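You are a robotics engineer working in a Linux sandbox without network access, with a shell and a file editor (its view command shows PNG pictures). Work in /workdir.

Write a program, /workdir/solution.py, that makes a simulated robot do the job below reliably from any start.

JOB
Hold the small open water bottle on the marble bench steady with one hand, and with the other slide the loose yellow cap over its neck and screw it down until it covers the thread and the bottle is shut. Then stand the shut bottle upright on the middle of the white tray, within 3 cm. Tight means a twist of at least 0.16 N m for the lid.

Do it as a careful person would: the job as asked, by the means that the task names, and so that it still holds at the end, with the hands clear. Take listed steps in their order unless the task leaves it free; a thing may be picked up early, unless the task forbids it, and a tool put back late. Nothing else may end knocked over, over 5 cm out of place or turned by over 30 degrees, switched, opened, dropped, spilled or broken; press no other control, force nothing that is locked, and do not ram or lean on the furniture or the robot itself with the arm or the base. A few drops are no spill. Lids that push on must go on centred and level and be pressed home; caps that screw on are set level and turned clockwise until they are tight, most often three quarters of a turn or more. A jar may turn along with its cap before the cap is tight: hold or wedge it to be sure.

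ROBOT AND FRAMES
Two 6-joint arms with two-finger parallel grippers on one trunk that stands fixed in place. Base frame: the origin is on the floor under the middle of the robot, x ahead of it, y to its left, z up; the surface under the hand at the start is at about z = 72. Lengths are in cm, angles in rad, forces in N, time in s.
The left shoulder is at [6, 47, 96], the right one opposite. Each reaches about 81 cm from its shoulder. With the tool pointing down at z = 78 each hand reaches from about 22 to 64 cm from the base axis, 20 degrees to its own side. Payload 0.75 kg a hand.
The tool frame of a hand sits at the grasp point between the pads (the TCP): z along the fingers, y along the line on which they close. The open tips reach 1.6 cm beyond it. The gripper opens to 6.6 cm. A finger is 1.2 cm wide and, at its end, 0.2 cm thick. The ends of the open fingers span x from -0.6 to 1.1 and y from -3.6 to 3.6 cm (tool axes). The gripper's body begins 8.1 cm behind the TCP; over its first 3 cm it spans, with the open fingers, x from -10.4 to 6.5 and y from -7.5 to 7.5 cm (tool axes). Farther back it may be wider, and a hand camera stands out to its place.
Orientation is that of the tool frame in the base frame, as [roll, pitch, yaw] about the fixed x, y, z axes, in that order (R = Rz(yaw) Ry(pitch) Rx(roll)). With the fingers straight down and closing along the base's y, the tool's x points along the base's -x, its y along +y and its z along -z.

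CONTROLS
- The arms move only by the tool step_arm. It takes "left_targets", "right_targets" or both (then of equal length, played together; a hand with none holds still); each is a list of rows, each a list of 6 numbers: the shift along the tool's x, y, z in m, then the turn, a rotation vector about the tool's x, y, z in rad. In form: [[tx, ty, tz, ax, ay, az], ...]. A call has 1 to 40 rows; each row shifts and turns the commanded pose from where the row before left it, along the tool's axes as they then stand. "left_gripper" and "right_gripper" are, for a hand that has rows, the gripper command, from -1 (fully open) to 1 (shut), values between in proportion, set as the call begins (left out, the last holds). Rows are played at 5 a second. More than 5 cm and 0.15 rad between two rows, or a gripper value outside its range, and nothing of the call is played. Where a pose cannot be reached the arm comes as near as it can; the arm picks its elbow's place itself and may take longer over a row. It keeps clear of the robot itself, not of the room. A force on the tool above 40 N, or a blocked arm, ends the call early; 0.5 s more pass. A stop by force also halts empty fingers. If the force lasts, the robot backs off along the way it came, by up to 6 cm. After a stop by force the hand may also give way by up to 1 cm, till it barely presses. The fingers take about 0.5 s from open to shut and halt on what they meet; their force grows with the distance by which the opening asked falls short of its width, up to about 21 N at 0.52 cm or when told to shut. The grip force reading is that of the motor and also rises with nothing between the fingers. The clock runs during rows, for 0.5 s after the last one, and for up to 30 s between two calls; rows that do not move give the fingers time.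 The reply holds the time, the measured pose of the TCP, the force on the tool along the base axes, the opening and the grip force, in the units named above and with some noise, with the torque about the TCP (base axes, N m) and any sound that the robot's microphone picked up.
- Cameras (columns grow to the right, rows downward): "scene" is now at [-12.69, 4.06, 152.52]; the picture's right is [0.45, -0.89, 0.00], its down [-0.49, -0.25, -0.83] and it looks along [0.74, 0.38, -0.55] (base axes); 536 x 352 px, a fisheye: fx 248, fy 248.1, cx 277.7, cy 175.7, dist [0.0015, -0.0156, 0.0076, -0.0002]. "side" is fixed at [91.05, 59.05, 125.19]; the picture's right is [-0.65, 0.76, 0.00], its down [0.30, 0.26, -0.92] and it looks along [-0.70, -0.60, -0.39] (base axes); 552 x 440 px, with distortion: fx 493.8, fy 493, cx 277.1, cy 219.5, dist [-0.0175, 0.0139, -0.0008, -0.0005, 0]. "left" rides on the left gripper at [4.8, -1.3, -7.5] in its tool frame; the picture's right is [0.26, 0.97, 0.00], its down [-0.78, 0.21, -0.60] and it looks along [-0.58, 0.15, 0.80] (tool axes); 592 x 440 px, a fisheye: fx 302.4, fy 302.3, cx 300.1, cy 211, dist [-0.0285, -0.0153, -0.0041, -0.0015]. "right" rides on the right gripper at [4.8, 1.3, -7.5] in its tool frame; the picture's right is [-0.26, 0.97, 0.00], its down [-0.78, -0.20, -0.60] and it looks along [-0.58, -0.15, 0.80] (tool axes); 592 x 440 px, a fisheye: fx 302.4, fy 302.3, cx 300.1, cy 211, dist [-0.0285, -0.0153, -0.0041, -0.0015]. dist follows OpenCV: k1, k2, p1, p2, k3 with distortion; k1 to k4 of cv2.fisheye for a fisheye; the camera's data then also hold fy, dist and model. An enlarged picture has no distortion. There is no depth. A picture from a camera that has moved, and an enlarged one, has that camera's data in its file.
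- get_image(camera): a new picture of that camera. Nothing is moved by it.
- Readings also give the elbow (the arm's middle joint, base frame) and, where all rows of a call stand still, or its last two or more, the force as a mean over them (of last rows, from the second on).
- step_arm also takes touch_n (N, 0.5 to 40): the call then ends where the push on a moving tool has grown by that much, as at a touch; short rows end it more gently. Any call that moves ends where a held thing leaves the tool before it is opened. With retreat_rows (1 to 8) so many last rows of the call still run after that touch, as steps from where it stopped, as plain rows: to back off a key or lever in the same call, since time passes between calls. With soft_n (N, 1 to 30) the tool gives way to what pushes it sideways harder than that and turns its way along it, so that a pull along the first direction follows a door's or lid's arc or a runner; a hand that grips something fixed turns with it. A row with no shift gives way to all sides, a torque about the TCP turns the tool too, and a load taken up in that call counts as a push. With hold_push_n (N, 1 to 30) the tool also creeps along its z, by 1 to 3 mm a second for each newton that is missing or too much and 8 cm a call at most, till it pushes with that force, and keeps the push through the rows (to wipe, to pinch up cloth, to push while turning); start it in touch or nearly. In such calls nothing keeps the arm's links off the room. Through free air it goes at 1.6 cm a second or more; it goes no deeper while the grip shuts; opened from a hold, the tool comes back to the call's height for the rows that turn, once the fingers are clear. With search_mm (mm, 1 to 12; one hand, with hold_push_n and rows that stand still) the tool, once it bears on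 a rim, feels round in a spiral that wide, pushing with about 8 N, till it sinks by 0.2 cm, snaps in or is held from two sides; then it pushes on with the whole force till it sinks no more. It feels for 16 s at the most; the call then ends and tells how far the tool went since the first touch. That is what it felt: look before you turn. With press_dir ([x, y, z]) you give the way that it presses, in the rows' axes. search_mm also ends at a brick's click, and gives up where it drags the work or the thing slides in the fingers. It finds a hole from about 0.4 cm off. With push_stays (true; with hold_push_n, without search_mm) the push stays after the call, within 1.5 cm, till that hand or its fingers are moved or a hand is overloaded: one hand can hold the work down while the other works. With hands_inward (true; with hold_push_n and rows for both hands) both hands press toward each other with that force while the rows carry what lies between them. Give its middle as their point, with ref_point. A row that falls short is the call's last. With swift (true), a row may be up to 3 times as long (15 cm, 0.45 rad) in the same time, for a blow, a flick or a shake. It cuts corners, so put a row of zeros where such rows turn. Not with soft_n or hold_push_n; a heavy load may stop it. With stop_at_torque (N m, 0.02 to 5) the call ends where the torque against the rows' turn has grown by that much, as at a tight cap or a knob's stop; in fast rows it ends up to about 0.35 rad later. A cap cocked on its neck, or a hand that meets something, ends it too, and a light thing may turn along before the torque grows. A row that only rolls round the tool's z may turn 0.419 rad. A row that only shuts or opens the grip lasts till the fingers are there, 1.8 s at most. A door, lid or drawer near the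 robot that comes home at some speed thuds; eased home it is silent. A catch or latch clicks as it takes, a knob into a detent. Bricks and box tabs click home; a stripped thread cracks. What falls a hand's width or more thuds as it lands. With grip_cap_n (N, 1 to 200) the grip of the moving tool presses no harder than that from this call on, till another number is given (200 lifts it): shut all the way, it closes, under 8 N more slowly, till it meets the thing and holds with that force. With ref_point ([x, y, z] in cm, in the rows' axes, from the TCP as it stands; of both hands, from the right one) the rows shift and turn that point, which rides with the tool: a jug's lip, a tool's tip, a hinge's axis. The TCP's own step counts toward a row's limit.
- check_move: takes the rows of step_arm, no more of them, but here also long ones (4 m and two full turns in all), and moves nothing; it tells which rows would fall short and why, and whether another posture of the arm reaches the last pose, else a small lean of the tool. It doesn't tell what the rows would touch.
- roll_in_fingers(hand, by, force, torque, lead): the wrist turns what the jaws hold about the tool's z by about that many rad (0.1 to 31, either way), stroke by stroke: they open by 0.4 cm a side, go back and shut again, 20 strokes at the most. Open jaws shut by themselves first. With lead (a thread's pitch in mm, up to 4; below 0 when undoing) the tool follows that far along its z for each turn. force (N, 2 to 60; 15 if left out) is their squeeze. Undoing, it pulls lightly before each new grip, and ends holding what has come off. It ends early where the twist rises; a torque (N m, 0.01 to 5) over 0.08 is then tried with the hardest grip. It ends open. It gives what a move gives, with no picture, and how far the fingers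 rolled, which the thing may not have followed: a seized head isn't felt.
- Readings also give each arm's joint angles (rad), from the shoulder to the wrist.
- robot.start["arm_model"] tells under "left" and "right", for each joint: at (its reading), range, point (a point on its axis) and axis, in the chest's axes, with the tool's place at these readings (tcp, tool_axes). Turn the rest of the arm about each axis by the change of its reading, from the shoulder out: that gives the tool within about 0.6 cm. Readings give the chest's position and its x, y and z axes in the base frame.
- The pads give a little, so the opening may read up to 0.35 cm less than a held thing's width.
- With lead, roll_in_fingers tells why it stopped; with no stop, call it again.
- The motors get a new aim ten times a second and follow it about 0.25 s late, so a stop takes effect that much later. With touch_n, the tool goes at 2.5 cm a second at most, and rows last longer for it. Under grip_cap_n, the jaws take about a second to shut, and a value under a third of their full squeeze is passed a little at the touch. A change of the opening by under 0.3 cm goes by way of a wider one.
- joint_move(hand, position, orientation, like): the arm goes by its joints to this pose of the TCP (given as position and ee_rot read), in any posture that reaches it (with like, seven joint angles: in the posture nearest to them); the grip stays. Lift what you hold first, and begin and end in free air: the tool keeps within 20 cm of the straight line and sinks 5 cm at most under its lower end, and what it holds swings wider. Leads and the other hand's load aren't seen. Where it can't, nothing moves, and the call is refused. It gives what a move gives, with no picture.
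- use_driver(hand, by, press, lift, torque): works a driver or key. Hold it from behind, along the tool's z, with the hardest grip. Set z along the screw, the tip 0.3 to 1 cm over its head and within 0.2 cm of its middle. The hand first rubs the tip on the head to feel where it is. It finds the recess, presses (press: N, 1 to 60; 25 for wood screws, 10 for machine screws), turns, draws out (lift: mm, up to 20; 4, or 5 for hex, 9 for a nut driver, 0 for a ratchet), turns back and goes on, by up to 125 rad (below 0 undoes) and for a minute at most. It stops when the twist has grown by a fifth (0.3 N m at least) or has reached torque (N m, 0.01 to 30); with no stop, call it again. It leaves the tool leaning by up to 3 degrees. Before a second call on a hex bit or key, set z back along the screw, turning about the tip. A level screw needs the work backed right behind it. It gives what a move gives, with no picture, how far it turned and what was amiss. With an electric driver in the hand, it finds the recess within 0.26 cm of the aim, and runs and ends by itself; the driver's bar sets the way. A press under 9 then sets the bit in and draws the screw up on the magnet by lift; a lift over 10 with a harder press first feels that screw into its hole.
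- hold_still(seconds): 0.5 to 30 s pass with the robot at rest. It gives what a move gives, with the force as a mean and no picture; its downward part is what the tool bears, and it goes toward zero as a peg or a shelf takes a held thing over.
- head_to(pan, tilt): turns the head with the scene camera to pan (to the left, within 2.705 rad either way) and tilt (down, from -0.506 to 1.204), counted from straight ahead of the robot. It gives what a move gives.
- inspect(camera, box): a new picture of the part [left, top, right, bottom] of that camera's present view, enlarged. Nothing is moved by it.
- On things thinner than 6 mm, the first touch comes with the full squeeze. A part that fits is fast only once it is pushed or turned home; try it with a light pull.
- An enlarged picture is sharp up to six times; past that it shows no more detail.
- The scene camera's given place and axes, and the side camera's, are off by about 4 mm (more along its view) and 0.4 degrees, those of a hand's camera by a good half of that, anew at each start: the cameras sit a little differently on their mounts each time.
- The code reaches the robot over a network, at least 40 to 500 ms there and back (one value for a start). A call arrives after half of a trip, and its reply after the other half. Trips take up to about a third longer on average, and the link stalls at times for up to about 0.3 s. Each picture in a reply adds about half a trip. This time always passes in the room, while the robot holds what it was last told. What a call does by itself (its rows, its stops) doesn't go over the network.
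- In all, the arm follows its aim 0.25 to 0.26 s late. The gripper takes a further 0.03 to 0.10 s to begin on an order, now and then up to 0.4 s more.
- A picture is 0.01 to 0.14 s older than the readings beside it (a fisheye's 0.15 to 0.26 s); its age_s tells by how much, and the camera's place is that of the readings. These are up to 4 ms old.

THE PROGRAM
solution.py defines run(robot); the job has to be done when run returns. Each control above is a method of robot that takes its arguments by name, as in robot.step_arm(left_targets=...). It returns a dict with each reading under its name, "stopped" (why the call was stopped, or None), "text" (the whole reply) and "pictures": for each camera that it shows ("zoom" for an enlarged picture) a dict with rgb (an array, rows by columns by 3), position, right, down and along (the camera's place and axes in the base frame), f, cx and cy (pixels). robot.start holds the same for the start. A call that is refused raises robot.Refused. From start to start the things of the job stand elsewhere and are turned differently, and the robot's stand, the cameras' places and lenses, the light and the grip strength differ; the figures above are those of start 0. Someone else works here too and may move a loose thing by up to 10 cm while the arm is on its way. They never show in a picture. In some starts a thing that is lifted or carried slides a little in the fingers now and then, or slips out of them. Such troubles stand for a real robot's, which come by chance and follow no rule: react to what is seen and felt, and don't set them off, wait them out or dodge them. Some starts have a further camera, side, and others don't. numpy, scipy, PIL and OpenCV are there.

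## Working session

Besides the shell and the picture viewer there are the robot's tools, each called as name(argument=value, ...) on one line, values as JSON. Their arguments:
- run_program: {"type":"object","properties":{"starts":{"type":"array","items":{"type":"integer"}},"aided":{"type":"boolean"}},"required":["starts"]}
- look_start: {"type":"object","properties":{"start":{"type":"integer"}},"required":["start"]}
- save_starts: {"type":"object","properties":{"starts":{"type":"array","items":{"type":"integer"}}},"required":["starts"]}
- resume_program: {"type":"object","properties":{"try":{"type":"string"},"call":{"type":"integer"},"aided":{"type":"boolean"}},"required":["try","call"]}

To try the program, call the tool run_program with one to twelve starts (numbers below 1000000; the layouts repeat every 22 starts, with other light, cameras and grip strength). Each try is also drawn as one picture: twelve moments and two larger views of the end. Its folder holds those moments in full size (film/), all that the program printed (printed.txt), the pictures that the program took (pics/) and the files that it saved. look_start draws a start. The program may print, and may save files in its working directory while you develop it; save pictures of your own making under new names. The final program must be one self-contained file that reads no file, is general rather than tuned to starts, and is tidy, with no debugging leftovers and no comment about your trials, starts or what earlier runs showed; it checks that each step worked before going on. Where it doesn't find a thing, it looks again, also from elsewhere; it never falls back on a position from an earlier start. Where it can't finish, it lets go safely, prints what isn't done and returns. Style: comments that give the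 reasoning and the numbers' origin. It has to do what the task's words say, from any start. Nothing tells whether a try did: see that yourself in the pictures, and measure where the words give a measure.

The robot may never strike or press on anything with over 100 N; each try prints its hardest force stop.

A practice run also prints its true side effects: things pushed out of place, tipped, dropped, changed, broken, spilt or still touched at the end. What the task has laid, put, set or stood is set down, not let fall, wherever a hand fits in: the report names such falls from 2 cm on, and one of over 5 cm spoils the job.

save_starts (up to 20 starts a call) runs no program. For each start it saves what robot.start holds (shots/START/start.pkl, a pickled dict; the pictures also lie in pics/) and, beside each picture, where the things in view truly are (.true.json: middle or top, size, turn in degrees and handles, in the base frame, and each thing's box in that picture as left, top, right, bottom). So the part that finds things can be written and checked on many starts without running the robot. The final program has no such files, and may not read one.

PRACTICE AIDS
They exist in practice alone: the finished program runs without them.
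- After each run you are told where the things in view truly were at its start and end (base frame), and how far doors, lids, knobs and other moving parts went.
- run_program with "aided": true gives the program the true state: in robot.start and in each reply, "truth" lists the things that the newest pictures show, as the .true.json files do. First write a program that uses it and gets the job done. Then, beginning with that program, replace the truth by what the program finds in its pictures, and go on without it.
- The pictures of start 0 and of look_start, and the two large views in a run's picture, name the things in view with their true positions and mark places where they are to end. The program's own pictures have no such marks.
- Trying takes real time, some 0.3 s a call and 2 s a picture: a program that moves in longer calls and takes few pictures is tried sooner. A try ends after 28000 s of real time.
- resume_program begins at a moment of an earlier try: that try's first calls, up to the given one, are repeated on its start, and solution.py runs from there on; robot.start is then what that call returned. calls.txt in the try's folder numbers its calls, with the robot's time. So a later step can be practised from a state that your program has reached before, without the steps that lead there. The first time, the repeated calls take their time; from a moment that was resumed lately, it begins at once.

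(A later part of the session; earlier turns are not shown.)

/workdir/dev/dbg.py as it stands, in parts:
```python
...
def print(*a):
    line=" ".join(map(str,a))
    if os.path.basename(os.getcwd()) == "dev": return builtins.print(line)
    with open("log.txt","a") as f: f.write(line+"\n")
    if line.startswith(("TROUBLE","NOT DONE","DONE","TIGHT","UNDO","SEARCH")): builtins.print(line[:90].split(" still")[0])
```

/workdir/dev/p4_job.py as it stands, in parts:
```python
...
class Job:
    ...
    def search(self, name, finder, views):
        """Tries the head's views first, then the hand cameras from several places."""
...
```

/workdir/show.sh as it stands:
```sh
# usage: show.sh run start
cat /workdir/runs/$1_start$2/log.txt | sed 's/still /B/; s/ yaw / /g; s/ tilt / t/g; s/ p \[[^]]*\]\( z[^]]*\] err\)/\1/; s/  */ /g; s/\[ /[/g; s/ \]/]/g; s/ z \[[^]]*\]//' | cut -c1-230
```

```bash
cd /workdir; sh show.sh 032 44 | cut -c1-170 | head -230
```

```text
 tips 0.833 [0.1 -0.06 -0.02]
 tips 0.682 [-0.44 -0.08 0.34]
survey ring [36.67 -10.95 91.85] cap [38.64 -19.64 72.65] tray (array([41.5, 24. , 73.9]), np.float64(1.6231562043547265)) B[36.8, -11.2, 82.6] 81.0 t0; lid [39.0, -20.0,
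spot [35. -6. 91.85] -1.8182765610145815
 look right True (367, 423) shift [-0.62 0.48 0.1] twist [1.26 0.29 -2.88]
 check [36.79 -11.01 91.85] B[36.8, -11.2, 82.6] 81.0 t0; lid [39.0, -20.0, 72.6] -90.0 t0;
 look right True (316, 364) shift [-0.55 0.46 0.13] twist [1.17 0.37 -2.83]
 ring by hand [36.62 -10.7 91.85] 0.8833333333333333
 look right True (220, 251) shift [-0.61 0.5 0.13] twist [1.21 0.37 -2.7]
 ring by hand [36.67 -10.69 91.84] 0.9333333333333333
[27.6] neck right err [0.12 0.04 -0.08] F [6.7 8.4 0.] T [0.27 -0.14 -0.01] w 2.57 22.2 B[36.9, -11.3, 82.7] 81.0 t0; lid [39.0, -20.0, 72.6] -90.0 t0;
 look right True (200, 218) shift [-0.58 0.51 0.11] twist [1.25 0.38 -2.66]
 ring by hand [36.78 -10.85 91.83] 0.9333333333333333
 look right True (199, 225) shift [-0.57 0.5 0.13] twist [1.13 0.34 -2.75]
[30.3] carry sunk -0.03 right err [-0.11 -0.13 -0.67] F [-0.7 1.5 -14.9] T [0.29 -0.33 0.03] w 2.57 22.4 B[36.8, -11.3, 83.4] 81.0 t1; lid [39.0, -20.0, 72.6] -90.0 t0;
 look right True (181, 210) shift [-0.58 0.49 0.11] twist [1.15 0.37 -2.77]
[32.7] carry sunk -0.04 right err [0.18 -0.01 0.04] F [0.7 1.7 -13.4] T [0.12 -0.22 0.03] w 2.57 22.6 B[37.1, -11.1, 84.1] 81.0 t2; lid [39.0, -20.0, 72.6] -90.0 t0;
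 look right True (176, 201) shift [-0.6 0.45 0.08] twist [1.24 0.36 -2.7]
[35.4] carry sunk 0.77 right err [0.07 -0.04 0.18] F [-10. -12.9 -5.8] T [0.37 -0.21 -0.05] w 2.28 22.2 B[36.0, -8.9, 84.0] 83.0 t4; lid [39.0, -20.0, 72.6] -90.0 t0;
[38.3] lower right err [0.05 -0.02 0.26] F [-1.7 -3.7 -0.4] T [0.12 -0.04 0.] w 2.27 21.9 B[36.0, -9.0, 83.5] 83.0 t3; lid [39.0, -20.0, 72.6] -90.0 t0;
[40.0] lower right err [-0.01 0.02 -0.12] F [1. 2.6 2.8] T [-0.38 0.22 0.01] w 2.27 22.0 B[35.9, -9.0, 83.1] 83.0 t3; lid [39.0, -20.0, 72.6] -90.0 t0;
[41.7] lower right err [0.1 0.1 -0.52] F [1.3 3.5 3.7] T [-0.34 0.11 0.02] w 2.27 22.4 B[36.0, -8.9, 82.7] 83.0 t3; lid [39.0, -20.0, 72.6] -90.0 t0;
[43.5] lower right err [0.18 0.18 -0.53] F [6.1 4.9 7.2] T [-0.39 0.33 0.03] w 2.27 22.4 B[36.0, -8.9, 82.7] 83.0 t2; lid [39.0, -20.0, 72.6] -90.0 t0;
[45.7] released right err [0.07 0.12 -0.65] F [1.9 1.5 3.9] T [-0.12 -0.02 0.02] w 6.6 0.1 B[36.2, -8.5, 82.6] 83.0 t0; lid [39.0, -20.0, 72.6] -90.0 t0;
 look right True (182, 223) shift [-0.56 0.47 0.13] twist [1.23 0.48 -2.67]
 ring by hand [36.1 -7.98 91.85] 0.9
[50.5] neck right err [0.04 0.1 0.16] F [-2.6 -3.5 3.8] T [-0.51 0.15 0.01] w 2.62 22.5 B[36.3, -8.5, 82.7] 83.0 t0; lid [39.0, -20.0, 72.6] -90.0 t0;
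 look right True (183, 205) shift [-0.58 0.47 0.08] twist [1.26 0.36 -2.67]
 ring by hand [36.13 -8.04 91.84] 0.8666666666666667
 look right True (183, 206) shift [-0.58 0.5 0.13] twist [1.13 0.37 -2.77]
[53.1] carry sunk -0.02 right err [-0.05 -0.16 -0.58] F [0.4 1. -13.6] T [0.35 -0.22 -0.03] w 2.62 21.9 B[36.1, -8.7, 83.4] 83.0 t1; lid [39.0, -20.0, 72.6] -90.0 t0;
 look right True (184, 203) shift [-0.55 0.44 0.11] twist [1.15 0.41 -2.73]
[55.6] carry sunk -0.00 right err [-0.14 -0.07 -0.2] F [10.8 14.8 -5.2] T [-0.37 0.28 0.04] w 2.62 22.3 B[36.0, -8.4, 83.8] 83.0 t1; lid [39.0, -20.0, 72.6] -90.0 t0;
 look right True (166, 197) shift [-0.6 0.48 0.12] twist [1.18 0.51 -2.75]
[58.5] carry sunk -0.01 right err [-0.16 0.01 0.14] F [-8.5 -12.6 -6.1] T [0.34 -0.17 -0.01] w 2.62 21.4 B[35.0, -6.5, 84.1] 85.0 t1; lid [39.0, -20.0, 72.6] -90.0 t0;
[62.8] lower right err [0.02 -0.03 0.48] F [0.1 2.5 3.1] T [-0.39 0.24 0.03] w 2.62 21.8 B[35.2, -6.5, 83.1] 85.0 t1; lid [39.0, -20.0, 72.6] -90.0 t0;
[64.6] lower right err [0.05 0.01 0.08] F [2.7 1.5 4.5] T [-0.34 0.36 0.02] w 2.62 22.0 B[35.2, -6.5, 82.7] 85.0 t1; lid [39.0, -20.0, 72.6] -90.0 t0;
[66.3] lower right err [0.13 0.17 0.06] F [0.4 2.6 6.9] T [-0.47 0.17 0.02] w 2.6 22.1 B[35.3, -6.4, 82.7] 85.0 t0; lid [39.0, -20.0, 72.6] -90.0 t0;
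[68.0] lower right err [0.14 0.21 0.05] F [3.2 6.3 10.1] T [-0.35 0.04 0.03] w 2.6 22.2 B[35.3, -6.4, 82.7] 86.0 t0; lid [39.0, -20.0, 72.6] -90.0 t0;
[71.0] released right err [0.16 0.19 0.06] F [0.7 -0.1 -0.8] T [0.02 0.07 -0.03] w 6.6 0.1 B[35.2, -6.4, 82.6] 86.0 t0; lid [39.0, -20.0, 72.6] -90.0 t0;
survey ring [35.2 -6.14 91.85] cap [38.64 -19.64 72.65] tray (array([41.5, 24. , 73.9]), np.float64(1.6231562043547265)) B[35.2, -6.4, 82.6] 86.0 t0; lid [39.0, -20.0, 72
 swing left asked [1.04 -0.02 2.32 -0.09 -0.63 0.07] got [1.04 -0.02 0. 2.32 -0.09 -0.62 0.07] place [29.22 5.4 104.] [29.38 5.45 103.92]
 check [35.2 -6.14 91.85] B[35.2, -6.4, 82.6] 86.0 t0; lid [39.0, -20.0, 72.6] -90.0 t0;
 look left True (314, 358) shift [0.48 0.83 -0.21] twist [1.94 -2.07 -0.17]
 check [35.08 -6.14 91.85] B[35.2, -6.4, 82.6] 86.0 t0; lid [39.0, -20.0, 72.6] -90.0 t0;
 neck score 0.151 [-0.78 0.17 0.01]
 check [35.14 -6.14 91.85] B[35.2, -6.4, 82.6] 86.0 t0; lid [39.0, -20.0, 72.6] -90.0 t0;
 neck score 0.18 [0.07 0.16 -0.12]
 check [35.14 -6.14 91.85] B[35.2, -6.4, 82.6] 86.0 t0; lid [39.0, -20.0, 72.6] -90.0 t0;
 neck score 0.218 [0.08 -0.04 0.]
 neck score 0.185 [-0.03 0.06 -0.13]
[109.8] body left err [-0.02 0.04 0.03] F [-4.9 11.1 10.1] T [0.35 0.17 -0.07] w 6.6 0.1 B[35.2, -6.4, 82.6] 86.0 t0; lid [39.0, -20.0, 72.6] -90.0 t0;
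[112.0] held left err [0.07 0.02 0.07] F [-4.3 11.7 7.7] T [-0.09 -0.05 -0.11] w 5.96 21.3 B[35.2, -6.5, 82.7] 86.0 t0; lid [39.0, -20.0, 72.6] -90.0 t0;
 check [35.2 -6.24 91.85] B[35.2, -6.5, 82.7] 86.0 t0; lid [39.0, -20.0, 72.6] -90.0 t0;
 look right True (307, 316) shift [-0.38 0.42 0.17] twist [-0.12 -1.31 -3.3]
 cap [38.76 -19.68 72.65]
 look right True (209, 216) shift [-0.42 0.39 0.08] twist [-0.29 -1.04 -3.11]
 cap [38.74 -19.7 72.65]
 look right True (169, 178) shift [-0.42 0.4 0.09] twist [-0.2 -1.02 -3.04]
 cap [38.75 -19.7 72.65]
[129.1] at cap right err [0.05 -0.07 -0.05] F [3.2 2.3 5.4] T [-0.23 0.36 -0.1] w 6.6 0.1 B[35.3, -6.6, 82.7] 86.0 t1; lid [39.0, -20.0, 72.6] -90.0 t0;
[131.3] cap right err [-0.06 -0.1 -0.18] F [1. 0.6 5.6] T [-0.21 0.31 0.06] w 3.01 21.8 B[35.2, -6.6, 82.7] 86.0 t1; lid [39.0, -20.1, 72.7] -90.0 t0;
 look right True (323, 348) shift [-0.31 0.6 0.06] twist [-0.14 -1.24 -3.92]
 sight cap [35.81 -6.09 96.52] 0.94 ring [35.14 -6.28 91.88] 0.92 off [0.67 0.18 4.65] in tool [-0.1 -0.02 1.12] B[35.2, -6.6, 82.7] 86.0 t1; lid [36.0, -6.5, 96.6] -90.0
[140.2] align right p [35.09 -6.24 95.72] F [14.1 18.9 2.9] T [-0.34 0.24 -0.05] w 3.01 21.5 B[35.2, -6.6, 82.7] 86.0 t1; lid [35.3, -6.7, 94.6] -90.0 t0;
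 sight cap [35.15 -6.23 94.58] 0.9 ring [35.17 -6.23 91.87] 0.92 off [-0.02 -0. 2.71] in tool [-0.06 -0. 1.14] B[35.2, -6.6, 82.7] 86.0 t1; lid [35.3, -6.7, 94.6] -90.0 t
[143.8] seat right err [-0.02 0.08 -0.04] F [4. 6.4 9.1] T [-0.36 0.17 0.] w 3.01 22.0 B[35.3, -6.6, 82.7] 86.0 t0; lid [35.3, -6.6, 93.3] -89.0 t0;
[145.3] borne right err [-0.05 0.05 -0.04] F [10.5 17.9 6.9] T [-0.62 0.3 -0.04] w 3.01 22.1 B[35.3, -6.6, 82.7] 86.0 t0; lid [35.3, -6.6, 93.3] -89.0 t0;
CHECKPOINT seated 93
 look right True (105, 111) shift [-0.27 0.42 0.08] twist [-0.1 -1.42 -3.75]
[161.5] regrip right err [0.1 0.06 0.27] F [6. 6.8 -0.5] T [0.18 -0.08 -0.02] w 3.08 21.2 B[35.2, -6.6, 82.7] 86.0 t0; lid [35.2, -6.6, 93.3] -89.0 t0;
[163.1] borne right p [35.07 -6.25 94.76] F [0.2 -1.9 8.9] T [0.18 -0.06 -0.01] w 3.08 22.2 B[35.3, -6.6, 82.7] 86.0 t0; lid [35.3, -6.5, 93.3] -89.0 t0;
[166.2] turned 1.20 L -0.11 right p [35.06 -6.38 94.69] F [7.8 9.9 17.3] T [-0.75 0.43 0.11] w 3.08 21.7 B[35.3, -6.6, 82.7] 86.0 t0; lid [35.3, -6.5, 93.2] -158.0 t0;
[169.2] turned 2.40 L -0.04 right p [35.01 -6.35 94.63] F [6.8 6.8 15.6] T [-0.6 0.17 0.12] w 3.08 22.0 B[35.3, -6.5, 82.7] 86.0 t0; lid [35.4, -6.5, 93.2] 133.0 t0;
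[172.5] turned 3.61 L -0.07 right p [34.92 -6.33 94.52] F [-6.9 -9.7 5.7] T [-0.12 -0.09 0.08] w 3.07 21.6 B[35.3, -6.6, 82.7] 86.0 t0; lid [35.3, -6.6, 93.1] 64.0 t0;
[174.2] turned 3.85 L -0.14 right p [34.92 -6.3 94.49] F [5. 6.3 14.3] T [-0.87 0.15 0.1] w 3.08 22.6 B[35.3, -6.6, 82.7] 86.0 t0; lid [35.3, -6.6, 93.1] 50.0 t0;
[175.9] turned 4.10 L -0.1 right p [34.92 -6.29 94.47] F [4.1 7.1 14.1] T [-0.85 0.22 0.1] w 3.08 22.0 B[35.3, -6.6, 82.6] 86.0 t0; lid [35.3, -6.6, 93.1] 36.0 t0;
[177.6] turned 4.35 L -0.06 right p [34.89 -6.28 94.45] F [-2.5 -3. 7.8] T [-0.23 0.1 0.07] w 3.08 21.8 B[35.2, -6.6, 82.6] 86.0 t0; lid [35.2, -6.6, 93.0] 21.0 t0;
[179.3] turned 4.59 L -0.14 right p [34.9 -6.27 94.44] F [2.3 1.1 11.4] T [-0.58 0.25 0.17] w 3.08 21.5 B[35.2, -6.6, 82.7] 86.0 t0; lid [35.2, -6.6, 93.0] 8.0 t0;
[181.0] turned 4.83 L -0.22 right p [34.9 -6.27 94.42] F [-8.6 -11.2 2.6] T [0.18 -0.06 0.33] w 3.08 22.4 B[35.2, -6.6, 82.7] 86.0 t0; lid [35.2, -6.6, 93.0] -6.0 t0;
[182.7] turned 4.89 L -0.17 right p [34.9 -6.27 94.4] F [-2.6 -3. 10.3] T [-0.37 0.33 0.32] w 3.08 21.6 B[35.2, -6.6, 82.7] 86.0 t0; lid [35.2, -6.6, 93.0] -9.0 t0;
[184.3] turned 4.95 L -0.24 right p [34.89 -6.26 94.37] F [-8.2 -11.7 3.6] T [0.14 0.02 0.37] w 3.07 22.5 B[35.2, -6.6, 82.7] 86.0 t0; lid [35.2, -6.6, 93.0] -12.0 t0;
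TIGHT after 4.95 twist 0.26
CHECKPOINT screwed 119
 neck score 0.217 [0.19 -0.12 0.08]
[205.5] under cap left err [-0. -0.03 -0.01] F [-5.2 8.9 4.1] T [-0.14 0.04 -0.01] w 2.47 22.3 B[35.3, -6.6, 82.7] 87.0 t0; lid [35.2, -6.6, 93.0] -11.0 t0;
[207.4] carry sunk 0.00 left err [-0.12 0.12 -1.16] F [8.6 -14. -16.6] T [-0.27 -0.24 -0.08] w 2.47 22.3 B[35.0, -6.4, 84.9] 87.0 t0; lid [35.1, -6.5, 95.2] -11.0 t0;
[209.0] carry sunk 0.00 left err [-0.12 0.1 -0.45] F [-0.2 0.7 -14.4] T [0.32 0.13 -0.04] w 2.47 21.9 B[35.1, -6.5, 85.6] 87.0 t0; lid [35.1, -6.4, 95.9] -11.0 t0;
[210.3] carry sunk 0.00 left err [0.08 0. 0.1] F [0.8 1.6 -16.6] T [-0.16 -0.1 -0.08] w 2.47 21.9 B[35.3, -6.7, 86.2] 87.0 t1; lid [35.3, -6.5, 96.5] -10.0 t1;
[213.2] carry sunk 0.00 left err [-0.09 -0.27 0.5] F [7.5 -14.4 -15.] T [0.29 0.23 0.08] w 2.4 22.0 B[36.3, 1.7, 86.5] 92.0 t5; lid [36.8, 1.0, 96.8] -6.0 t5;
[216.4] carry sunk 0.00 left err [-0.07 0.1 0.83] F [9.1 -9.7 -19.3] T [-0.2 -0.27 -0.1] w 2.4 22.2 B[37.9, 9.9, 86.8] 98.0 t4; lid [38.4, 9.3, 97.1] 0.0 t4;
tray now (array([40.5, 23.5, 73.9]), np.float64(1.6231562043547265)) cap [-0.38 0.15 1.3]
[219.3] carry sunk 0.00 left err [-0.54 0.08 0.72] F [8.5 -10.4 -17.6] T [0.25 0.27 0.09] w 2.42 21.8 B[39.3, 17.6, 86.7] 104.0 t5; lid [39.9, 17.0, 97.0] 6.0 t5;
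tray now (array([41. , 23.5, 73.9]), np.float64(1.6231562043547265)) cap [-0.01 0.07 1.3]
[223.5] carry sunk 0.00 left err [-0.03 0.07 0.93] F [10. -7.5 -17.8] T [0.21 0.19 0.11] w 2.4 21.8 B[40.2, 23.8, 86.9] 106.0 t4; lid [40.8, 23.2, 97.3] 8.0 t4;
[229.2] lower left err [-0.08 -0.01 1.41] F [8.3 -6. -22.1] T [-0.27 -0.31 0.04] w 2.42 22.2 B[40.1, 23.8, 84.4] 106.0 t5; lid [40.8, 23.1, 94.7] 8.0 t5;
[231.0] lower left err [-0.03 0.03 1.2] F [-7.9 5.4 7.5] T [0.2 0.27 -0.05] w 2.4 22.1 B[40.1, 23.8, 84.2] 106.0 t5; lid [40.8, 23.2, 94.5] 9.0 t5;
[232.8] lower left err [-0.03 0.02 0.9] F [-8.3 2.7 7.4] T [0.18 0.34 0.11] w 2.4 22.0 B[40.2, 23.8, 83.9] 106.0 t5; lid [40.8, 23.1, 94.2] 9.0 t5;
[234.6] lower left err [0.07 0.03 0.65] F [-8.9 2.9 7.5] T [0.23 0.3 0.1] w 2.4 21.7 B[40.3, 23.8, 83.6] 106.0 t5; lid [40.9, 23.1, 94.0] 8.0 t5;
[236.3] lower left err [0.09 -0.02 0.35] F [-8. 6.1 5.4] T [0.1 0.19 -0.09] w 2.42 21.9 B[40.3, 23.8, 83.3] 106.0 t5; lid [40.9, 23.1, 93.6] 9.0 t6;
[238.0] lower left err [0.09 0. 0.21] F [1.5 -0.7 7.4] T [0.22 0.23 0.05] w 2.4 22.1 B[40.3, 23.8, 83.2] 106.0 t5; lid [40.9, 23.1, 93.5] 9.0 t5;
[239.8] lower left err [0.06 0.01 0.21] F [1.9 2.1 10.1] T [0.28 0.24 -0.06] w 2.42 22.3 B[40.3, 23.8, 83.2] 106.0 t5; lid [40.9, 23.1, 93.5] 9.0 t5;
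[241.9] released left err [0.02 -0.02 0.1] F [0.2 2.1 6.4] T [-0.13 -0.21 -0.09] w 6.6 0.2 B[39.6, 24.6, 83.0] 106.0 t0; lid [39.6, 24.6, 93.4] 9.0 t0;
 swing left asked [0.31 -0.61 1.98 0.04 1.8 0.32] got [0.31 -0.6 0. 2. 0.04 1.8 0.32] place [21.44 41.19 110.05] [21.51 41.16 109.4]
survey ring [39.3 24.86 92.25] cap [38.75 -19.7 72.65] tray (array([41. , 24. , 73.9]), np.float64(1.6231562043547265)) B[39.6, 24.6, 83.0] 106.0 t0; lid [39.6, 24.6, 93.
 swing left asked [-0.15 -0.65 2.84 -1.3 -1.05 0.95] got [-0.14 -0.64 0. 2.84 -1.3 -1.03 0.95] place [30.1 33.75 104.05] [30.3 33.76 103.69]
 check [39.28 24.81 93.4] B[39.6, 24.6, 83.0] 106.0 t0; lid [39.6, 24.6, 93.4] 9.0 t0;
 look left True (380, 520) shift [0.55 1.06 -0.1] twist [2.44 -2.2 0.16]
 check [39.28 24.82 93.4] B[39.6, 24.6, 83.0] 106.0 t0; lid [39.6, 24.6, 93.4] 9.0 t0;
 neck score 0.157 [0.02 0.21 0.24]
 check [39.28 24.82 93.4] B[39.6, 24.6, 83.0] 106.0 t0; lid [39.6, 24.6, 93.4] 9.0 t0;
 neck score 0.215 [0.01 -0.01 -0.06]
 check [39.27 24.83 93.4] B[39.6, 24.6, 83.0] 106.0 t0; lid [39.6, 24.6, 93.4] 9.0 t0;
 neck score 0.239 [0.01 0.07 -0.1]
 neck score 0.211 [-0.03 0.03 -0.06]
[280.2] under cap left err [-0.01 0.11 -0.01] F [6.2 0. -0.1] T [0.26 0.28 -0.11] w 2.48 22.3 B[39.6, 24.6, 83.1] 106.0 t0; lid [39.7, 24.6, 93.4] 9.0 t0;
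tray now (array([41.5, 23.5, 73.9]), np.float64(1.6231562043547265)) cap [0.13 -0.03 1.3]
[282.1] carry sunk 0.00 left err [-0.03 0.05 -0.6] F [7.6 -5.1 -21.9] T [-0.29 -0.27 0.05] w 2.5 21.9 B[39.1, 25.1, 85.4] 105.0 t3; lid [39.5, 24.7, 95.8] 7.0 t3;
tray now (array([41.5, 23.5, 73.9]), np.float64(1.6231562043547265)) cap [-0.03 0. 1.3]
[284.7] carry sunk 0.00 left err [-0.06 0.15 0.04] F [9.8 -2.6 -17.8] T [0.21 0.15 -0.08] w 2.5 21.9 B[39.2, 25.2, 86.0] 106.0 t3; lid [39.5, 24.8, 96.4] 8.0 t3;
tray now (array([41. , 23.5, 73.9]), np.float64(1.6231562043547265)) cap [0.02 -0.01 1.3]
[288.1] carry sunk 0.00 left err [-0.2 0.13 0.08] F [-9.5 8.1 3.8] T [-0.24 -0.32 -0.11] w 2.44 22.0 B[40.5, 24.2, 86.1] 114.0 t8; lid [41.6, 23.3, 96.4] 17.0 t8;
[293.2] lower left err [0.11 -0.06 0.25] F [-8.7 3.1 7.9] T [0.17 0.34 0.13] w 2.44 21.7 B[40.8, 24.1, 83.3] 114.0 t8; lid [41.9, 23.1, 93.5] 17.0 t8;
[294.9] lower left err [0.04 -0.05 0.22] F [-0.2 0.2 10.2] T [0.21 0.34 -0.02] w 2.45 22.1 B[40.8, 24.1, 83.3] 115.0 t8; lid [41.8, 23.1, 93.5] 17.0 t8;
[296.6] lower left err [0.03 -0.05 0.21] F [-2.1 -0.3 9.7] T [0.02 0.1 0.13] w 2.45 21.6 B[40.8, 24.1, 83.3] 115.0 t8; lid [41.8, 23.1, 93.5] 17.0 t8;
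[298.7] released left err [0.02 -0.06 -0.18] F [-0.7 -2.8 6.8] T [0. 0.02 0.07] w 6.56 0.1 B[39.6, 25.1, 83.1] 115.0 t0; lid [39.7, 25.1, 93.4] 17.0 t0;
 swing left asked [0.29 -0.62 1.98 0.05 1.8 0.3] got [0.29 -0.6 0. 2. 0.05 1.8 0.3] place [21.34 41.29 110.12] [21.43 41.25 109.39]
survey ring [39.28 25.35 92.25] cap [38.75 -19.7 72.65] tray (array([41. , 24. , 73.9]), np.float64(1.6231562043547265)) B[39.6, 25.1, 83.0] 115.0 t0; lid [39.6, 25.1, 93
 swing left asked [-0.21 -0.64 2.84 -1.34 -1.11 0.97] got [-0.21 -0.62 0. 2.84 -1.34 -1.11 0.96] place [29.99 34.37 104.12] [30.11 34.38 103.76]
 check [39.25 25.34 93.4] B[39.6, 25.1, 83.0] 115.0 t0; lid [39.6, 25.1, 93.4] 17.0 t0;
 look left True (379, 522) shift [0.6 1.1 -0.1] twist [2.42 -2.24 0.2]
 check [39.26 25.34 93.4] B[39.6, 25.1, 83.0] 115.0 t0; lid [39.6, 25.1, 93.4] 17.0 t0;
 neck score 0.156 [0.15 0.19 0.3]
 check [39.27 25.34 93.4] B[39.6, 25.1, 83.0] 115.0 t0; lid [39.6, 25.1, 93.4] 17.0 t0;
 neck score 0.212 [-0.07 0.07 -0.11]
 check [39.26 25.33 93.4] B[39.6, 25.1, 83.0] 115.0 t0; lid [39.6, 25.1, 93.4] 17.0 t0;
 neck score 0.226 [-0.03 0.11 -0.18]
 neck score 0.222 [0.04 -0.04 0.04]
[336.7] under cap left err [-0.09 0.14 -0.18] F [2.5 -3.5 6.2] T [0.2 0.15 0.02] w 2.64 22.3 B[39.6, 25.1, 83.1] 115.0 t0; lid [39.6, 25.1, 93.4] 17.0 t0;
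tray now (array([41.5, 23.5, 73.9]), np.float64(1.6231562043547265)) cap [0.2 0.14 1.3]
[338.6] carry sunk 0.00 left err [0.01 0.28 -0.86] F [8.6 -4.8 -21.9] T [-0.26 -0.24 0.04] w 2.51 20.1 B[39.4, 25.3, 85.1] 115.0 t1; lid [39.4, 25.4, 95.5] 18.0 t1;
tray now (array([41. , 23.5, 73.9]), np.float64(1.6231562043547265)) cap [0.07 -0.04 1.3]
[341.7] carry sunk 0.00 left err [-0.03 0.02 -0.07] F [1. 2.4 -20.3] T [-0.23 -0.21 -0.18] w 2.51 20.1 B[39.5, 25.0, 85.9] 115.0 t1; lid [39.2, 25.1, 96.3] 18.0 t1;
tray now (array([41. , 23.5, 73.9]), np.float64(1.6231562043547265)) cap [-0.11 -0.02 1.3]
[345.1] carry sunk 0.00 left err [-0.14 0.16 0.15] F [-8.4 7.5 2.8] T [-0.21 -0.27 -0.14] w 2.52 19.9 B[41.2, 23.2, 86.1] 123.0 t2; lid [41.0, 23.3, 96.5] 25.0 t2;
[350.5] lower left err [-0.1 -0.11 0.38] F [-7.1 2.4 7.7] T [0.25 0.34 0.13] w 2.52 19.7 B[41.3, 22.9, 83.3] 122.0 t2; lid [41.0, 23.0, 93.7] 25.0 t2;
[352.3] lower left err [0.03 -0.08 0.14] F [-8.4 5.6 8.3] T [0.24 0.38 -0.09] w 2.52 19.7 B[41.4, 23.0, 83.1] 123.0 t1; lid [41.2, 23.1, 93.4] 25.0 t1;
[353.9] lower left err [0.06 -0.01 0.13] F [1.3 -1.8 7.1] T [-0.02 0.22 0.07] w 2.53 19.7 B[41.4, 23.0, 83.1] 123.0 t1; lid [41.2, 23.1, 93.4] 25.0 t1;
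[355.6] lower left err [0.03 -0.05 0.11] F [-1.6 -0.7 4.8] T [-0.47 -0.09 0.09] w 2.54 20.2 B[41.4, 22.9, 83.1] 122.0 t1; lid [41.2, 23.1, 93.4] 25.0 t1;
[357.7] released left err [0.02 0.02 -0.29] F [0.7 -2.6 5.5] T [-0.26 -0.17 0.05] w 6.56 0.1 B[41.6, 22.8, 83.0] 122.0 t0; lid [41.6, 22.8, 93.4] 25.0 t0;
 swing left asked [0.3 -0.62 1.98 0.05 1.8 0.31] got [0.3 -0.6 0. 2. 0.05 1.8 0.31] place [21.34 41.15 110.15] [21.44 41.14 109.42]
survey ring [41.24 23.08 92.25] cap [38.75 -19.7 72.65] tray (array([41.5, 24. , 73.9]), np.float64(1.6231562043547265)) B[41.6, 22.8, 83.0] 122.0 t0; lid [41.6, 22.8, 93
DONE
```

```bash
cd /workdir; python3 - <<'E'
import glob,re,collections
for side in('left','right'):
    out=[]
    for f in sorted(glob.glob('runs/0[23]*/log.txt')):
        if int(f[5:8])<25: continue
        L=open(f).read().split('\n')
        for i,l in enumerate(L):
            if f'released {side}' in l:
                m=re.search(r'still \[.*?\] yaw \S+ tilt (\d+)',L[i-1])
                if m: out.append((int(m.group(1)),f[5:-8]))
    print(side,sorted(collections.Counter(t for t,_ in out).items()),sorted(out)[-8:])
E
for s in 36 37 41 48 49 50 51 52 53 54 55; do echo == $s; grep -E "TROUBLE|TIGHT|survey|UNDO" runs/032_start$s/log.txt | cut -c1-150; done; cat runs/032_start44/printed.txt | tail -20
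```

```text
left [(0, 12), (1, 30), (2, 16), (3, 8), (4, 3), (5, 2), (6, 4), (7, 2), (8, 1)] [(5, '032_start44'), (6, '026_start9'), (6, '028_start0'), (6, '031_start44'), (6, '032_start48'), (7, '025_start1'), (7, '028_start20'), (8, '032_start44')]
right [(0, 29), (1, 32), (2, 4)] [(1, '032_start36'), (1, '032_start48'), (1, '032_start52'), (1, '032_start55'), (2, '025_start1'), (2, '032_start44'), (2, '032_start54'), (2, '032_start54')]
== 36
survey ring [51.54 -7.84 91.85] cap [ 38.94 -15.77  72.65] tray (array([35. , 16. , 73.9]), np.float64(2.356194490192345)) still [51.1, -7.0, 82.6] ya
survey ring [29.02 -7.39 91.85] cap [ 38.93 -15.79  72.65] tray (array([35. , 16. , 73.9]), np.float64(2.356194490192345)) still [28.8, -6.6, 82.6] ya
TIGHT after 4.64 twist 0.33999999999999997
survey ring [35.56 15.78 92.25] cap [ 38.96 -15.77  72.65] tray (array([35. , 16. , 73.9]), np.float64(2.356194490192345)) still [35.5, 16.4, 83.0] ya
== 37
survey ring [40.33 -8.91 91.85] cap [ 38.63 -20.05  72.65] tray (array([42. , 18. , 73.9]), np.float64(2.722713633111154)) still [40.4, -8.8, 82.6] ya
survey ring [37.17 -6.14 91.85] cap [ 38.65 -20.08  72.65] tray (array([42. , 18. , 73.9]), np.float64(2.722713633111154)) still [37.3, -6.0, 82.6] ya
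TIGHT after 4.94 twist 0.27999999999999997
survey ring [41.82 17.24 92.25] cap [ 38.73 -20.09  72.65] tray (array([42. , 18. , 73.9]), np.float64(2.722713633111154)) still [42.2, 17.3, 83.0] ya
== 41
survey ring [ 48.53 -10.02  91.85] cap [ 37.63 -24.9   72.65] tray (array([34. , 23. , 73.9]), np.float64(1.0471975511965976)) still [49.7, -10.1, 82.
survey ring [41.2  -9.36 91.85] cap [ 37.65 -24.92  72.65] tray (array([34. , 23. , 73.9]), np.float64(1.0471975511965976)) still [42.2, -9.4, 82.6] y
TIGHT after 4.95 twist 0.31
survey ring [35.02 24.18 92.25] cap [ 37.68 -24.99  72.65] tray (array([34. , 23. , 73.9]), np.float64(1.0471975511965976)) still [36.5, 24.5, 83.0] y
== 48
survey ring [40.24 -3.01 91.85] cap [ 39.15 -19.78  72.65] tray (array([43. , 24. , 73.9]), np.float64(0.6806784082777885)) still [39.9, -3.2, 82.6] y
survey ring [36.92 -5.16 91.85] cap [ 39.13 -19.8   72.65] tray (array([43. , 24. , 73.9]), np.float64(0.6806784082777885)) still [36.6, -5.3, 82.6] y
TIGHT after 4.96 twist 0.27999999999999997
survey ring [41.01 24.66 92.25] cap [ 39.22 -19.82  72.65] tray (array([43. , 24. , 73.9]), np.float64(0.6806784082777885)) still [41.3, 24.8, 83.0] y
survey ring [41.97 24.62 92.25] cap [ 39.22 -19.82  72.65] tray (array([43. , 24. , 73.9]), np.float64(0.6806784082777885)) still [42.3, 24.7, 83.0] y
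== 49
survey ring [31.79 -5.13 91.85] cap [ 38.7  -19.5   72.65] tray (array([40. , 23. , 73.9]), np.float64(0.5235987755982988)) still [31.8, -5.5, 82.6] y
TIGHT after 4.95 twist 0.26
survey ring [39.18 23.2  92.25] cap [ 38.76 -19.48  72.65] tray (array([40. , 23. , 73.9]), np.float64(0.5235987755982988)) still [39.6, 22.8, 83.0] y
== 50
survey ring [ 42.39 -13.07  91.85] cap [ 39.29 -25.5   72.65] tray (array([36.5, 11. , 73.9]), np.float64(1.0471975511965976)) still [41.7, -12.6, 82.
survey ring [ 39.19 -11.19  91.85] cap [ 39.31 -25.51  72.65] tray (array([36.5, 11. , 73.9]), np.float64(1.0471975511965976)) still [38.6, -10.8, 82.
TIGHT after 4.8 twist 0.48000000000000004
survey ring [36.53 10.64 92.25] cap [ 39.41 -25.57  72.65] tray (array([36.5, 11. , 73.9]), np.float64(1.0471975511965976)) still [36.2, 10.8, 83.0] y
== 51
survey ring [41.63 -8.94 91.85] cap [ 39.38 -24.41  72.65] tray (array([45. , 17. , 73.9]), np.float64(0.9424777960769379)) still [41.1, -9.4, 82.6] y
TIGHT after 4.7 twist 0.27999999999999997
survey ring [45.67 16.87 92.25] cap [ 39.44 -24.47  72.65] tray (array([45. , 17. , 73.9]), np.float64(0.9424777960769379)) still [45.9, 16.6, 83.0] y
== 52
survey ring [ 35.04 -18.86  91.85] cap [ 44.42 -19.81  72.65] tray (array([40.5, 19.5, 73.9]), np.float64(0.5759586531581288)) still [34.8, -19.0, 82.
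survey ring [ 31.2  -14.27  91.85] cap [ 44.18 -19.78  72.65] tray (array([40.5, 19.5, 73.9]), np.float64(0.5759586531581288)) still [31.0, -14.4, 82.
TIGHT after 4.69 twist 0.24
survey ring [40.33 18.95 92.25] cap [ 44.25 -19.73  72.65] tray (array([40.5, 19.5, 73.9]), np.float64(0.5759586531581288)) still [40.4, 19.0, 83.0] y
== 53
survey ring [41.22 -7.34 91.85] cap [ 38.38 -24.75  72.65] tray (array([39.5, 16.5, 73.9]), np.float64(1.6755160819145565)) still [41.4, -7.4, 82.6] y
TIGHT after 4.63 twist 0.26
survey ring [39.48 16.36 92.25] cap [ 38.43 -24.85  72.65] tray (array([39.5, 16.5, 73.9]), np.float64(1.6755160819145565)) still [39.9, 16.3, 83.0] y
== 54
survey ring [47.79 -3.86 91.85] cap [ 38.91 -19.76  72.65] tray (array([40. , 34. , 73.9]), np.float64(0.3665191429188092)) still [47.7, -4.2, 82.6] y
TROUBLE: the bottle has slipped from the fingers still [37.9, -5.5, 82.6] yaw 54.0 tilt 0; lid [39.0, -20.0, 72.6] yaw -90.0 tilt 0;
survey ring [37.85 -5.24 91.85] cap [ 38.91 -19.76  72.65] tray (array([40. , 34.5, 73.9]), np.float64(0.3665191429188092)) still [37.9, -5.5, 82.6] y
TIGHT after 4.94 twist 0.24
survey ring [40.11 34.78 92.25] cap [ 39.04 -19.83  72.65] tray (array([40. , 34. , 73.9]), np.float64(0.3665191429188092)) still [40.8, 34.8, 83.0] y
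== 55
survey ring [ 41.81 -10.28  91.85] cap [ 43.85 -19.99  72.65] tray (array([47. , 15. , 73.9]), np.float64(0.0)) still [41.7, -10.2, 82.6] yaw 142.0 ti
survey ring [37.93 -7.05 91.85] cap [ 43.84 -19.98  72.65] tray (array([47. , 15. , 73.9]), np.float64(0.0)) still [37.9, -6.9, 82.6] yaw 149.0 tilt 0
TIGHT after 4.95 twist 0.23
survey ring [46.55 14.81 92.25] cap [ 43.95 -20.01  72.65] tray (array([47. , 15. , 73.9]), np.float64(0.0)) still [47.2, 15.1, 83.0] yaw 170.0 tilt 0
TIGHT after 4.95 twist 0.26
DONE
```

```bash
cd /workdir; for rs in "028 20" "028 0" "032 48" "032 41" "026 9"; do echo == $rs; sh show.sh $rs | grep -E "under cap|carry sunk.* left|released left" | sed 's/ F \[[^]]*\] T \[[^]]*\]//' | cut -c1-170 | head -14; done
```

```text
== 028 20
[237.7] under cap left err [0.01 0.01 0.11] w 2.54 32.9 B[29.8, -4.7, 82.6] -160.0 t0; lid [29.8, -4.7, 93.0] 173.0 t0;
[239.3] carry sunk 0.00 left err [-0.13 0.18 -1.17] w 2.54 33.1 B[29.7, -4.3, 84.9] -160.0 t1; lid [29.8, -4.5, 95.2] 173.0 t1;
[240.4] carry sunk 0.00 left err [-0.05 0.2 -0.43] w 2.54 33.8 B[29.8, -4.4, 85.6] -160.0 t1; lid [29.8, -4.5, 95.9] 173.0 t1;
[241.4] carry sunk 0.00 left err [-0.05 0.14 0.01] w 2.54 32.4 B[29.9, -4.6, 86.0] -160.0 t0; lid [29.8, -4.5, 96.4] 173.0 t0;
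[244.0] carry sunk 0.00 left err [0.08 -0.13 0.43] w 2.39 32.9 B[32.5, 3.2, 86.5] -146.0 t4; lid [32.7, 2.5, 96.9] -174.0 t4;
[246.8] carry sunk 0.00 left err [-0.02 0.04 0.53] w 2.36 32.5 B[35.1, 10.8, 86.6] -137.0 t4; lid [35.4, 10.1, 97.0] -165.0 t4;
[249.4] carry sunk 0.00 left err [-0.12 0. 0.76] w 2.36 32.8 B[37.7, 18.2, 86.8] -129.0 t5; lid [38.1, 17.5, 97.2] -156.0 t5;
[251.9] carry sunk 0.00 left err [1.57 0.03 0.62] w 2.36 33.4 B[40.6, 25.9, 86.7] -119.0 t5; lid [41.2, 25.2, 97.0] -146.0 t5;
[254.0] carry sunk 0.00 left err [0.18 0.06 0.69] w 2.36 32.6 B[39.7, 29.1, 86.7] -116.0 t6; lid [40.4, 28.4, 97.0] -143.0 t6;
[265.1] released left err [0.1 0.03 -0.03] w 6.6 0.1 B[38.5, 29.9, 83.0] -116.0 t0; lid [38.5, 29.9, 93.4] -143.0 t0;
[294.0] under cap left err [0.01 0.04 0.13] w 2.64 32.8 B[38.5, 29.9, 83.1] -116.0 t0; lid [38.5, 29.9, 93.4] -143.0 t0;
[295.6] carry sunk 0.00 left err [-0.03 0.05 -0.27] w 2.64 32.7 B[38.3, 30.0, 85.7] -116.0 t1; lid [38.4, 29.9, 96.1] -143.0 t1;
[297.6] carry sunk 0.00 left err [-0.07 -0.28 -0.33] w 2.64 33.1 B[40.3, 28.2, 85.8] -107.0 t1; lid [40.5, 28.0, 96.1] -134.0 t2;
[305.6] released left err [0.07 0.05 -0.34] w 6.6 0.1 B[40.6, 28.4, 83.0] -106.0 t0; lid [40.6, 28.4, 93.4] -134.0 t0;
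== 028 0
[146.9] under cap left err [0.05 -0.04 0.02] w 2.52 21.0 B[34.6, -7.1, 82.7] 86.0 t0; lid [34.5, -7.1, 93.0] -172.0 t0;
[148.5] carry sunk 0.00 left err [-0.15 0.02 -1.32] w 2.48 21.2 B[34.0, -6.4, 84.8] 85.0 t5; lid [34.4, -7.2, 95.1] -172.0 t5;
[149.6] carry sunk 0.00 left err [-0.05 0.02 0.03] w 2.45 21.0 B[34.1, -6.6, 86.1] 86.0 t4; lid [34.5, -7.1, 96.5] -172.0 t4;
[152.2] carry sunk 0.00 left err [-0.02 -0.02 0.34] w 2.45 21.1 B[35.8, 1.2, 86.4] 92.0 t4; lid [36.2, 0.7, 96.7] -166.0 t4;
[154.8] carry sunk 0.00 left err [0.12 -0.12 0.51] w 2.45 21.6 B[37.6, 8.9, 86.6] 98.0 t3; lid [38.1, 8.4, 96.9] -160.0 t3;
[157.6] carry sunk 0.00 left err [-0.37 0.34 0.59] w 2.41 20.6 B[38.9, 17.1, 86.6] 104.0 t4; lid [39.4, 16.6, 97.0] -153.0 t4;
[160.5] carry sunk 0.00 left err [-0.12 0.27 0.66] w 2.41 21.0 B[40.7, 24.2, 86.7] 112.0 t4; lid [41.3, 23.7, 97.1] -146.0 t4;
[171.5] released left err [0.21 -0.11 -0.05] w 6.6 0.0 B[39.9, 24.7, 83.0] 112.0 t0; lid [39.9, 24.7, 93.4] -146.0 t0;
[198.5] under cap left err [-0.05 0.07 0.1] w 2.65 20.7 B[39.9, 24.7, 83.1] 112.0 t0; lid [39.8, 24.7, 93.4] -146.0 t0;
[200.1] carry sunk 0.00 left err [-0.04 0.03 -0.56] w 2.65 21.2 B[39.6, 24.7, 85.5] 112.0 t1; lid [39.7, 24.7, 95.9] -146.0 t1;
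[201.5] carry sunk 0.00 left err [0.01 0.19 -0.01] w 2.65 20.8 B[39.7, 24.8, 86.1] 112.0 t0; lid [39.7, 24.8, 96.4] -146.0 t0;
[203.3] carry sunk 0.00 left err [-0.11 0.05 -0.21] w 2.65 21.2 B[41.2, 23.7, 85.8] 119.0 t1; lid [41.3, 23.6, 96.2] -139.0 t1;
[211.4] released left err [0.16 -0.09 -0.22] w 6.6 0.0 B[41.4, 23.5, 83.0] 119.0 t0; lid [41.4, 23.5, 93.4] -138.0 t0;
== 032 48
[152.9] under cap left err [0.03 0.14 -0.07] w 2.67 25.9 B[36.7, -5.4, 82.7] 170.0 t0; lid [36.8, -5.3, 93.0] -13.0 t0;
[154.6] carry sunk 0.00 left err [-0.07 0.21 -1.23] w 2.61 23.9 B[36.5, -5.3, 84.7] 172.0 t3; lid [36.8, -5.0, 95.1] -11.0 t3;
[155.9] carry sunk 0.00 left err [-0.08 0.13 -0.54] w 2.61 23.8 B[36.5, -5.5, 85.4] 172.0 t3; lid [36.8, -5.0, 95.7] -12.0 t3;
[157.5] carry sunk 0.00 left err [-0.01 0.05 0.13] w 2.52 26.3 B[36.5, -5.1, 85.9] 174.0 t2; lid [36.8, -5.2, 96.2] -10.0 t2;
[160.2] carry sunk 0.00 left err [-0.09 -0.13 0.59] w 2.52 25.8 B[38.1, 2.4, 86.4] 179.0 t2; lid [38.4, 2.4, 96.7] -5.0 t2;
[163.1] carry sunk 0.00 left err [0.12 0.07 0.53] w 2.52 26.2 B[40.0, 10.2, 86.4] -174.0 t2; lid [40.3, 10.4, 96.7] 2.0 t2;
[165.8] carry sunk 0.00 left err [-0.08 -0.5 0.67] w 2.49 25.3 B[41.4, 18.3, 86.5] -163.0 t5; lid [42.1, 17.9, 96.9] 13.0 t5;
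[168.7] carry sunk 0.00 left err [-0.08 -0.22 0.63] w 2.49 25.9 B[42.0, 23.7, 86.5] -160.0 t5; lid [42.8, 23.3, 96.8] 16.0 t5;
[170.6] carry sunk 0.00 left err [0.09 0.14 0.56] w 2.49 26.1 B[42.6, 24.6, 86.5] -157.0 t5; lid [43.4, 24.2, 96.8] 19.0 t5;
[179.6] released left err [0.05 -0.17 0.21] w 6.55 0.1 B[41.3, 24.8, 83.0] -157.0 t0; lid [41.3, 24.8, 93.4] 19.0 t0;
[207.8] under cap left err [0.05 0.05 -0.09] w 2.52 26.1 B[41.4, 24.8, 83.1] -157.0 t0; lid [41.4, 24.9, 93.4] 19.0 t0;
[209.4] carry sunk 0.00 left err [-0.08 0.1 -0.72] w 2.46 26.3 B[40.8, 25.4, 85.1] -158.0 t4; lid [41.3, 24.9, 95.5] 18.0 t4;
[211.1] carry sunk 0.00 left err [-0.19 -0.09 -0.2] w 2.41 25.8 B[40.7, 25.1, 85.6] -158.0 t4; lid [41.2, 24.7, 96.0] 18.0 t4;
[213.5] carry sunk 0.00 left err [0.1 -0.15 -0.18] w 2.41 25.9 B[42.8, 24.2, 85.7] -149.0 t3; lid [43.4, 23.9, 96.1] 27.0 t3;
== 032 41
[156.0] under cap left err [0.01 0.05 -0.01] w 2.41 33.3 B[42.3, -9.5, 82.7] -61.0 t0; lid [42.4, -9.5, 93.0] -13.0 t0;
[157.7] carry sunk 0.00 left err [-0.1 0.13 -1.55] w 2.41 32.8 B[42.1, -9.2, 84.5] -62.0 t1; lid [42.3, -9.4, 94.8] -13.0 t1;
[158.9] carry sunk 0.00 left err [-0.01 0.01 -0.37] w 2.41 32.6 B[42.3, -9.5, 85.7] -62.0 t0; lid [42.3, -9.5, 96.0] -13.0 t0;
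[161.6] carry sunk 0.00 left err [-0.03 0.09 0.41] w 2.41 33.1 B[40.7, -1.6, 86.5] -59.0 t1; lid [40.6, -1.5, 96.8] -10.0 t1;
[164.3] carry sunk 0.00 left err [0.06 0.12 0.78] w 2.41 33.3 B[39.1, 6.2, 86.9] -57.0 t2; lid [38.9, 6.4, 97.2] -8.0 t2;
[167.0] carry sunk 0.00 left err [0.03 0.01 0.96] w 2.41 33.0 B[37.4, 13.8, 87.1] -63.0 t2; lid [37.1, 14.1, 97.5] -14.0 t2;
[169.7] carry sunk 0.00 left err [-0.17 -0.19 0.83] w 2.38 32.8 B[35.4, 22.2, 87.1] -69.0 t3; lid [35.3, 21.7, 97.4] -20.0 t3;
[171.7] carry sunk 0.00 left err [-0.1 -0. 0.76] w 2.38 32.9 B[35.2, 23.6, 87.0] -70.0 t3; lid [35.0, 23.1, 97.3] -21.0 t3;
[182.3] released left err [0.07 -0.06 -0.21] w 6.57 0.1 B[36.5, 24.5, 83.0] -76.0 t0; lid [36.5, 24.5, 93.4] -27.0 t0;
== 026 9
[117.8] under cap left err [0.01 0.01 -0.06] w 2.42 32.8 B[41.4, -6.9, 82.7] 119.0 t0; lid [41.4, -6.9, 93.0] -9.0 t0;
[119.5] carry sunk 0.00 left err [0.11 0.14 -1.59] w 2.42 32.7 B[41.3, -6.7, 84.4] 119.0 t1; lid [41.5, -6.8, 94.8] -8.0 t1;
[120.8] carry sunk 0.00 left err [-0.1 0. -0.27] w 2.42 32.9 B[41.2, -7.0, 85.7] 119.0 t1; lid [41.3, -6.9, 96.1] -9.0 t0;
[123.5] carry sunk 0.00 left err [-0.05 -0.21 0.47] w 2.42 32.6 B[40.7, 0.8, 86.5] 123.0 t1; lid [40.7, 0.9, 96.8] -5.0 t1;
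[126.4] carry sunk 0.00 left err [-0.06 0.01 0.78] w 2.42 33.5 B[40.1, 9.0, 86.8] 128.0 t1; lid [40.0, 9.2, 97.1] 0.0 t1;
[129.2] carry sunk 0.00 left err [-0.46 0.94 1.03] w 2.38 33.2 B[39.2, 17.4, 87.0] 130.0 t2; lid [39.4, 17.2, 97.4] 2.0 t2;
[131.2] carry sunk 0.00 left err [-0.02 -0.06 0.97] w 2.38 32.9 B[39.2, 16.2, 87.0] 128.0 t2; lid [39.3, 15.9, 97.3] 0.0 t2;
[142.2] released left err [0.03 0.04 -0.25] w 6.6 0.0 B[38.2, 17.5, 83.0] 127.0 t0; lid [38.2, 17.5, 93.4] 0.0 t0;
```

```bash
cd /workdir; ls runs/032_start44; head -c 900 runs/032_start44/calls.txt; echo; cat runs/0[23]*/log.txt | grep TROUBLE | sed 's/ still.*//' | sort | uniq -c; cat runs/03*/log.txt runs/029*/log.txt | grep '>>' | cut -c1-200 | sort | uniq -c | sort -rn | head
```

```text
calls.txt
ck_screwed.pkl
ck_seated.pkl
film
film.png
log.txt
pics
printed.txt
solution.py
1 3.5 s step_arm
2 7.6 s step_arm
3 9.3 s head_to
4 9.7 s get_image
5 10.3 s inspect
6 10.9 s inspect
7 11.9 s inspect
8 15.8 s step_arm
9 16.2 s get_image
10 17.5 s inspect
11 19.9 s step_arm
12 20.3 s get_image
13 23.0 s step_arm
14 23.4 s get_image
15 25.5 s step_arm
16 27.6 s step_arm
17 28.1 s get_image
18 30.3 s step_arm
19 30.7 s get_image
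20 32.7 s step_arm
21 33.0 s get_image
22 35.4 s step_arm
23 35.9 s get_image
24 38.3 s step_arm
25 40.0 s step_arm
26 41.7 s step_arm
27 43.5 s step_arm
28 45.7 s step_arm
29 46.1 s get_image
30 48.2 s step_arm
31 50.5 s step_arm
32 51.0 s get_image
33 53.1 s step_arm
34 53.6 s get_image
35 55.6 s step_arm
36 56.0 s get_image
37 58.5 s step_arm
38 58.9 s get_image
39 61.1 s step_arm
40 62.8 s step_arm
41 64.6 s step_arm
42 66.3 s step_arm
43 68.0 s step_arm
44 71.0 s step_arm
45 73.4 s step_arm
46 77.3 s step_arm
47 78.7 s head_to
48 79.1 s get
      1 TROUBLE the left hand was stopped on its way
     19 TROUBLE: cap and neck are not to be made out
      1 TROUBLE: row 1 steps farther than a row can; nothing moved
      5 TROUBLE: the bottle has slipped from the fingers
     19 TROUBLE: the bottle is not to be seen
     31 TROUBLE: the bottle is not where it was
      3 TROUBLE: the cap does not slide over the neck
      4 TROUBLE: the cap has slid in the fingers
      1 TROUBLE: the cap has slipped from the fingers
      2 TROUBLE: the cap is not between the fingers
      1 TROUBLE: the cap is not on the neck
      8 TROUBLE: the cap is not to be seen
      4 TROUBLE: the left hand cannot reach [ 22.  42. 110.]
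      1 TROUBLE: the left hand cannot tell where it is
     16 TROUBLE: the left hand was stopped on its way
      1 TROUBLE: the right hand cannot reach [60. 46. 98.]
      2 TROUBLE: the right hand cannot reach [67. 46. 98.]
      1 TROUBLE: the right hand was stopped on its way
      1 TROUBLE: the rows must be a list of 1 to 40 entries
      1    >> stopped in row 8 (right hand): the held thing left the tool; the commanded pose is now the measured one ["right joints allow a turn about the tool's z of: [2.618, -3.316]", 'heard: thud', 'stopp
      1    >> stopped in row 7 (right hand): the held thing left the tool; the commanded pose is now the measured one ["right joints allow a turn about the tool's z of: [3.491, -2.443]", 'heard: thud', 'stopp
```

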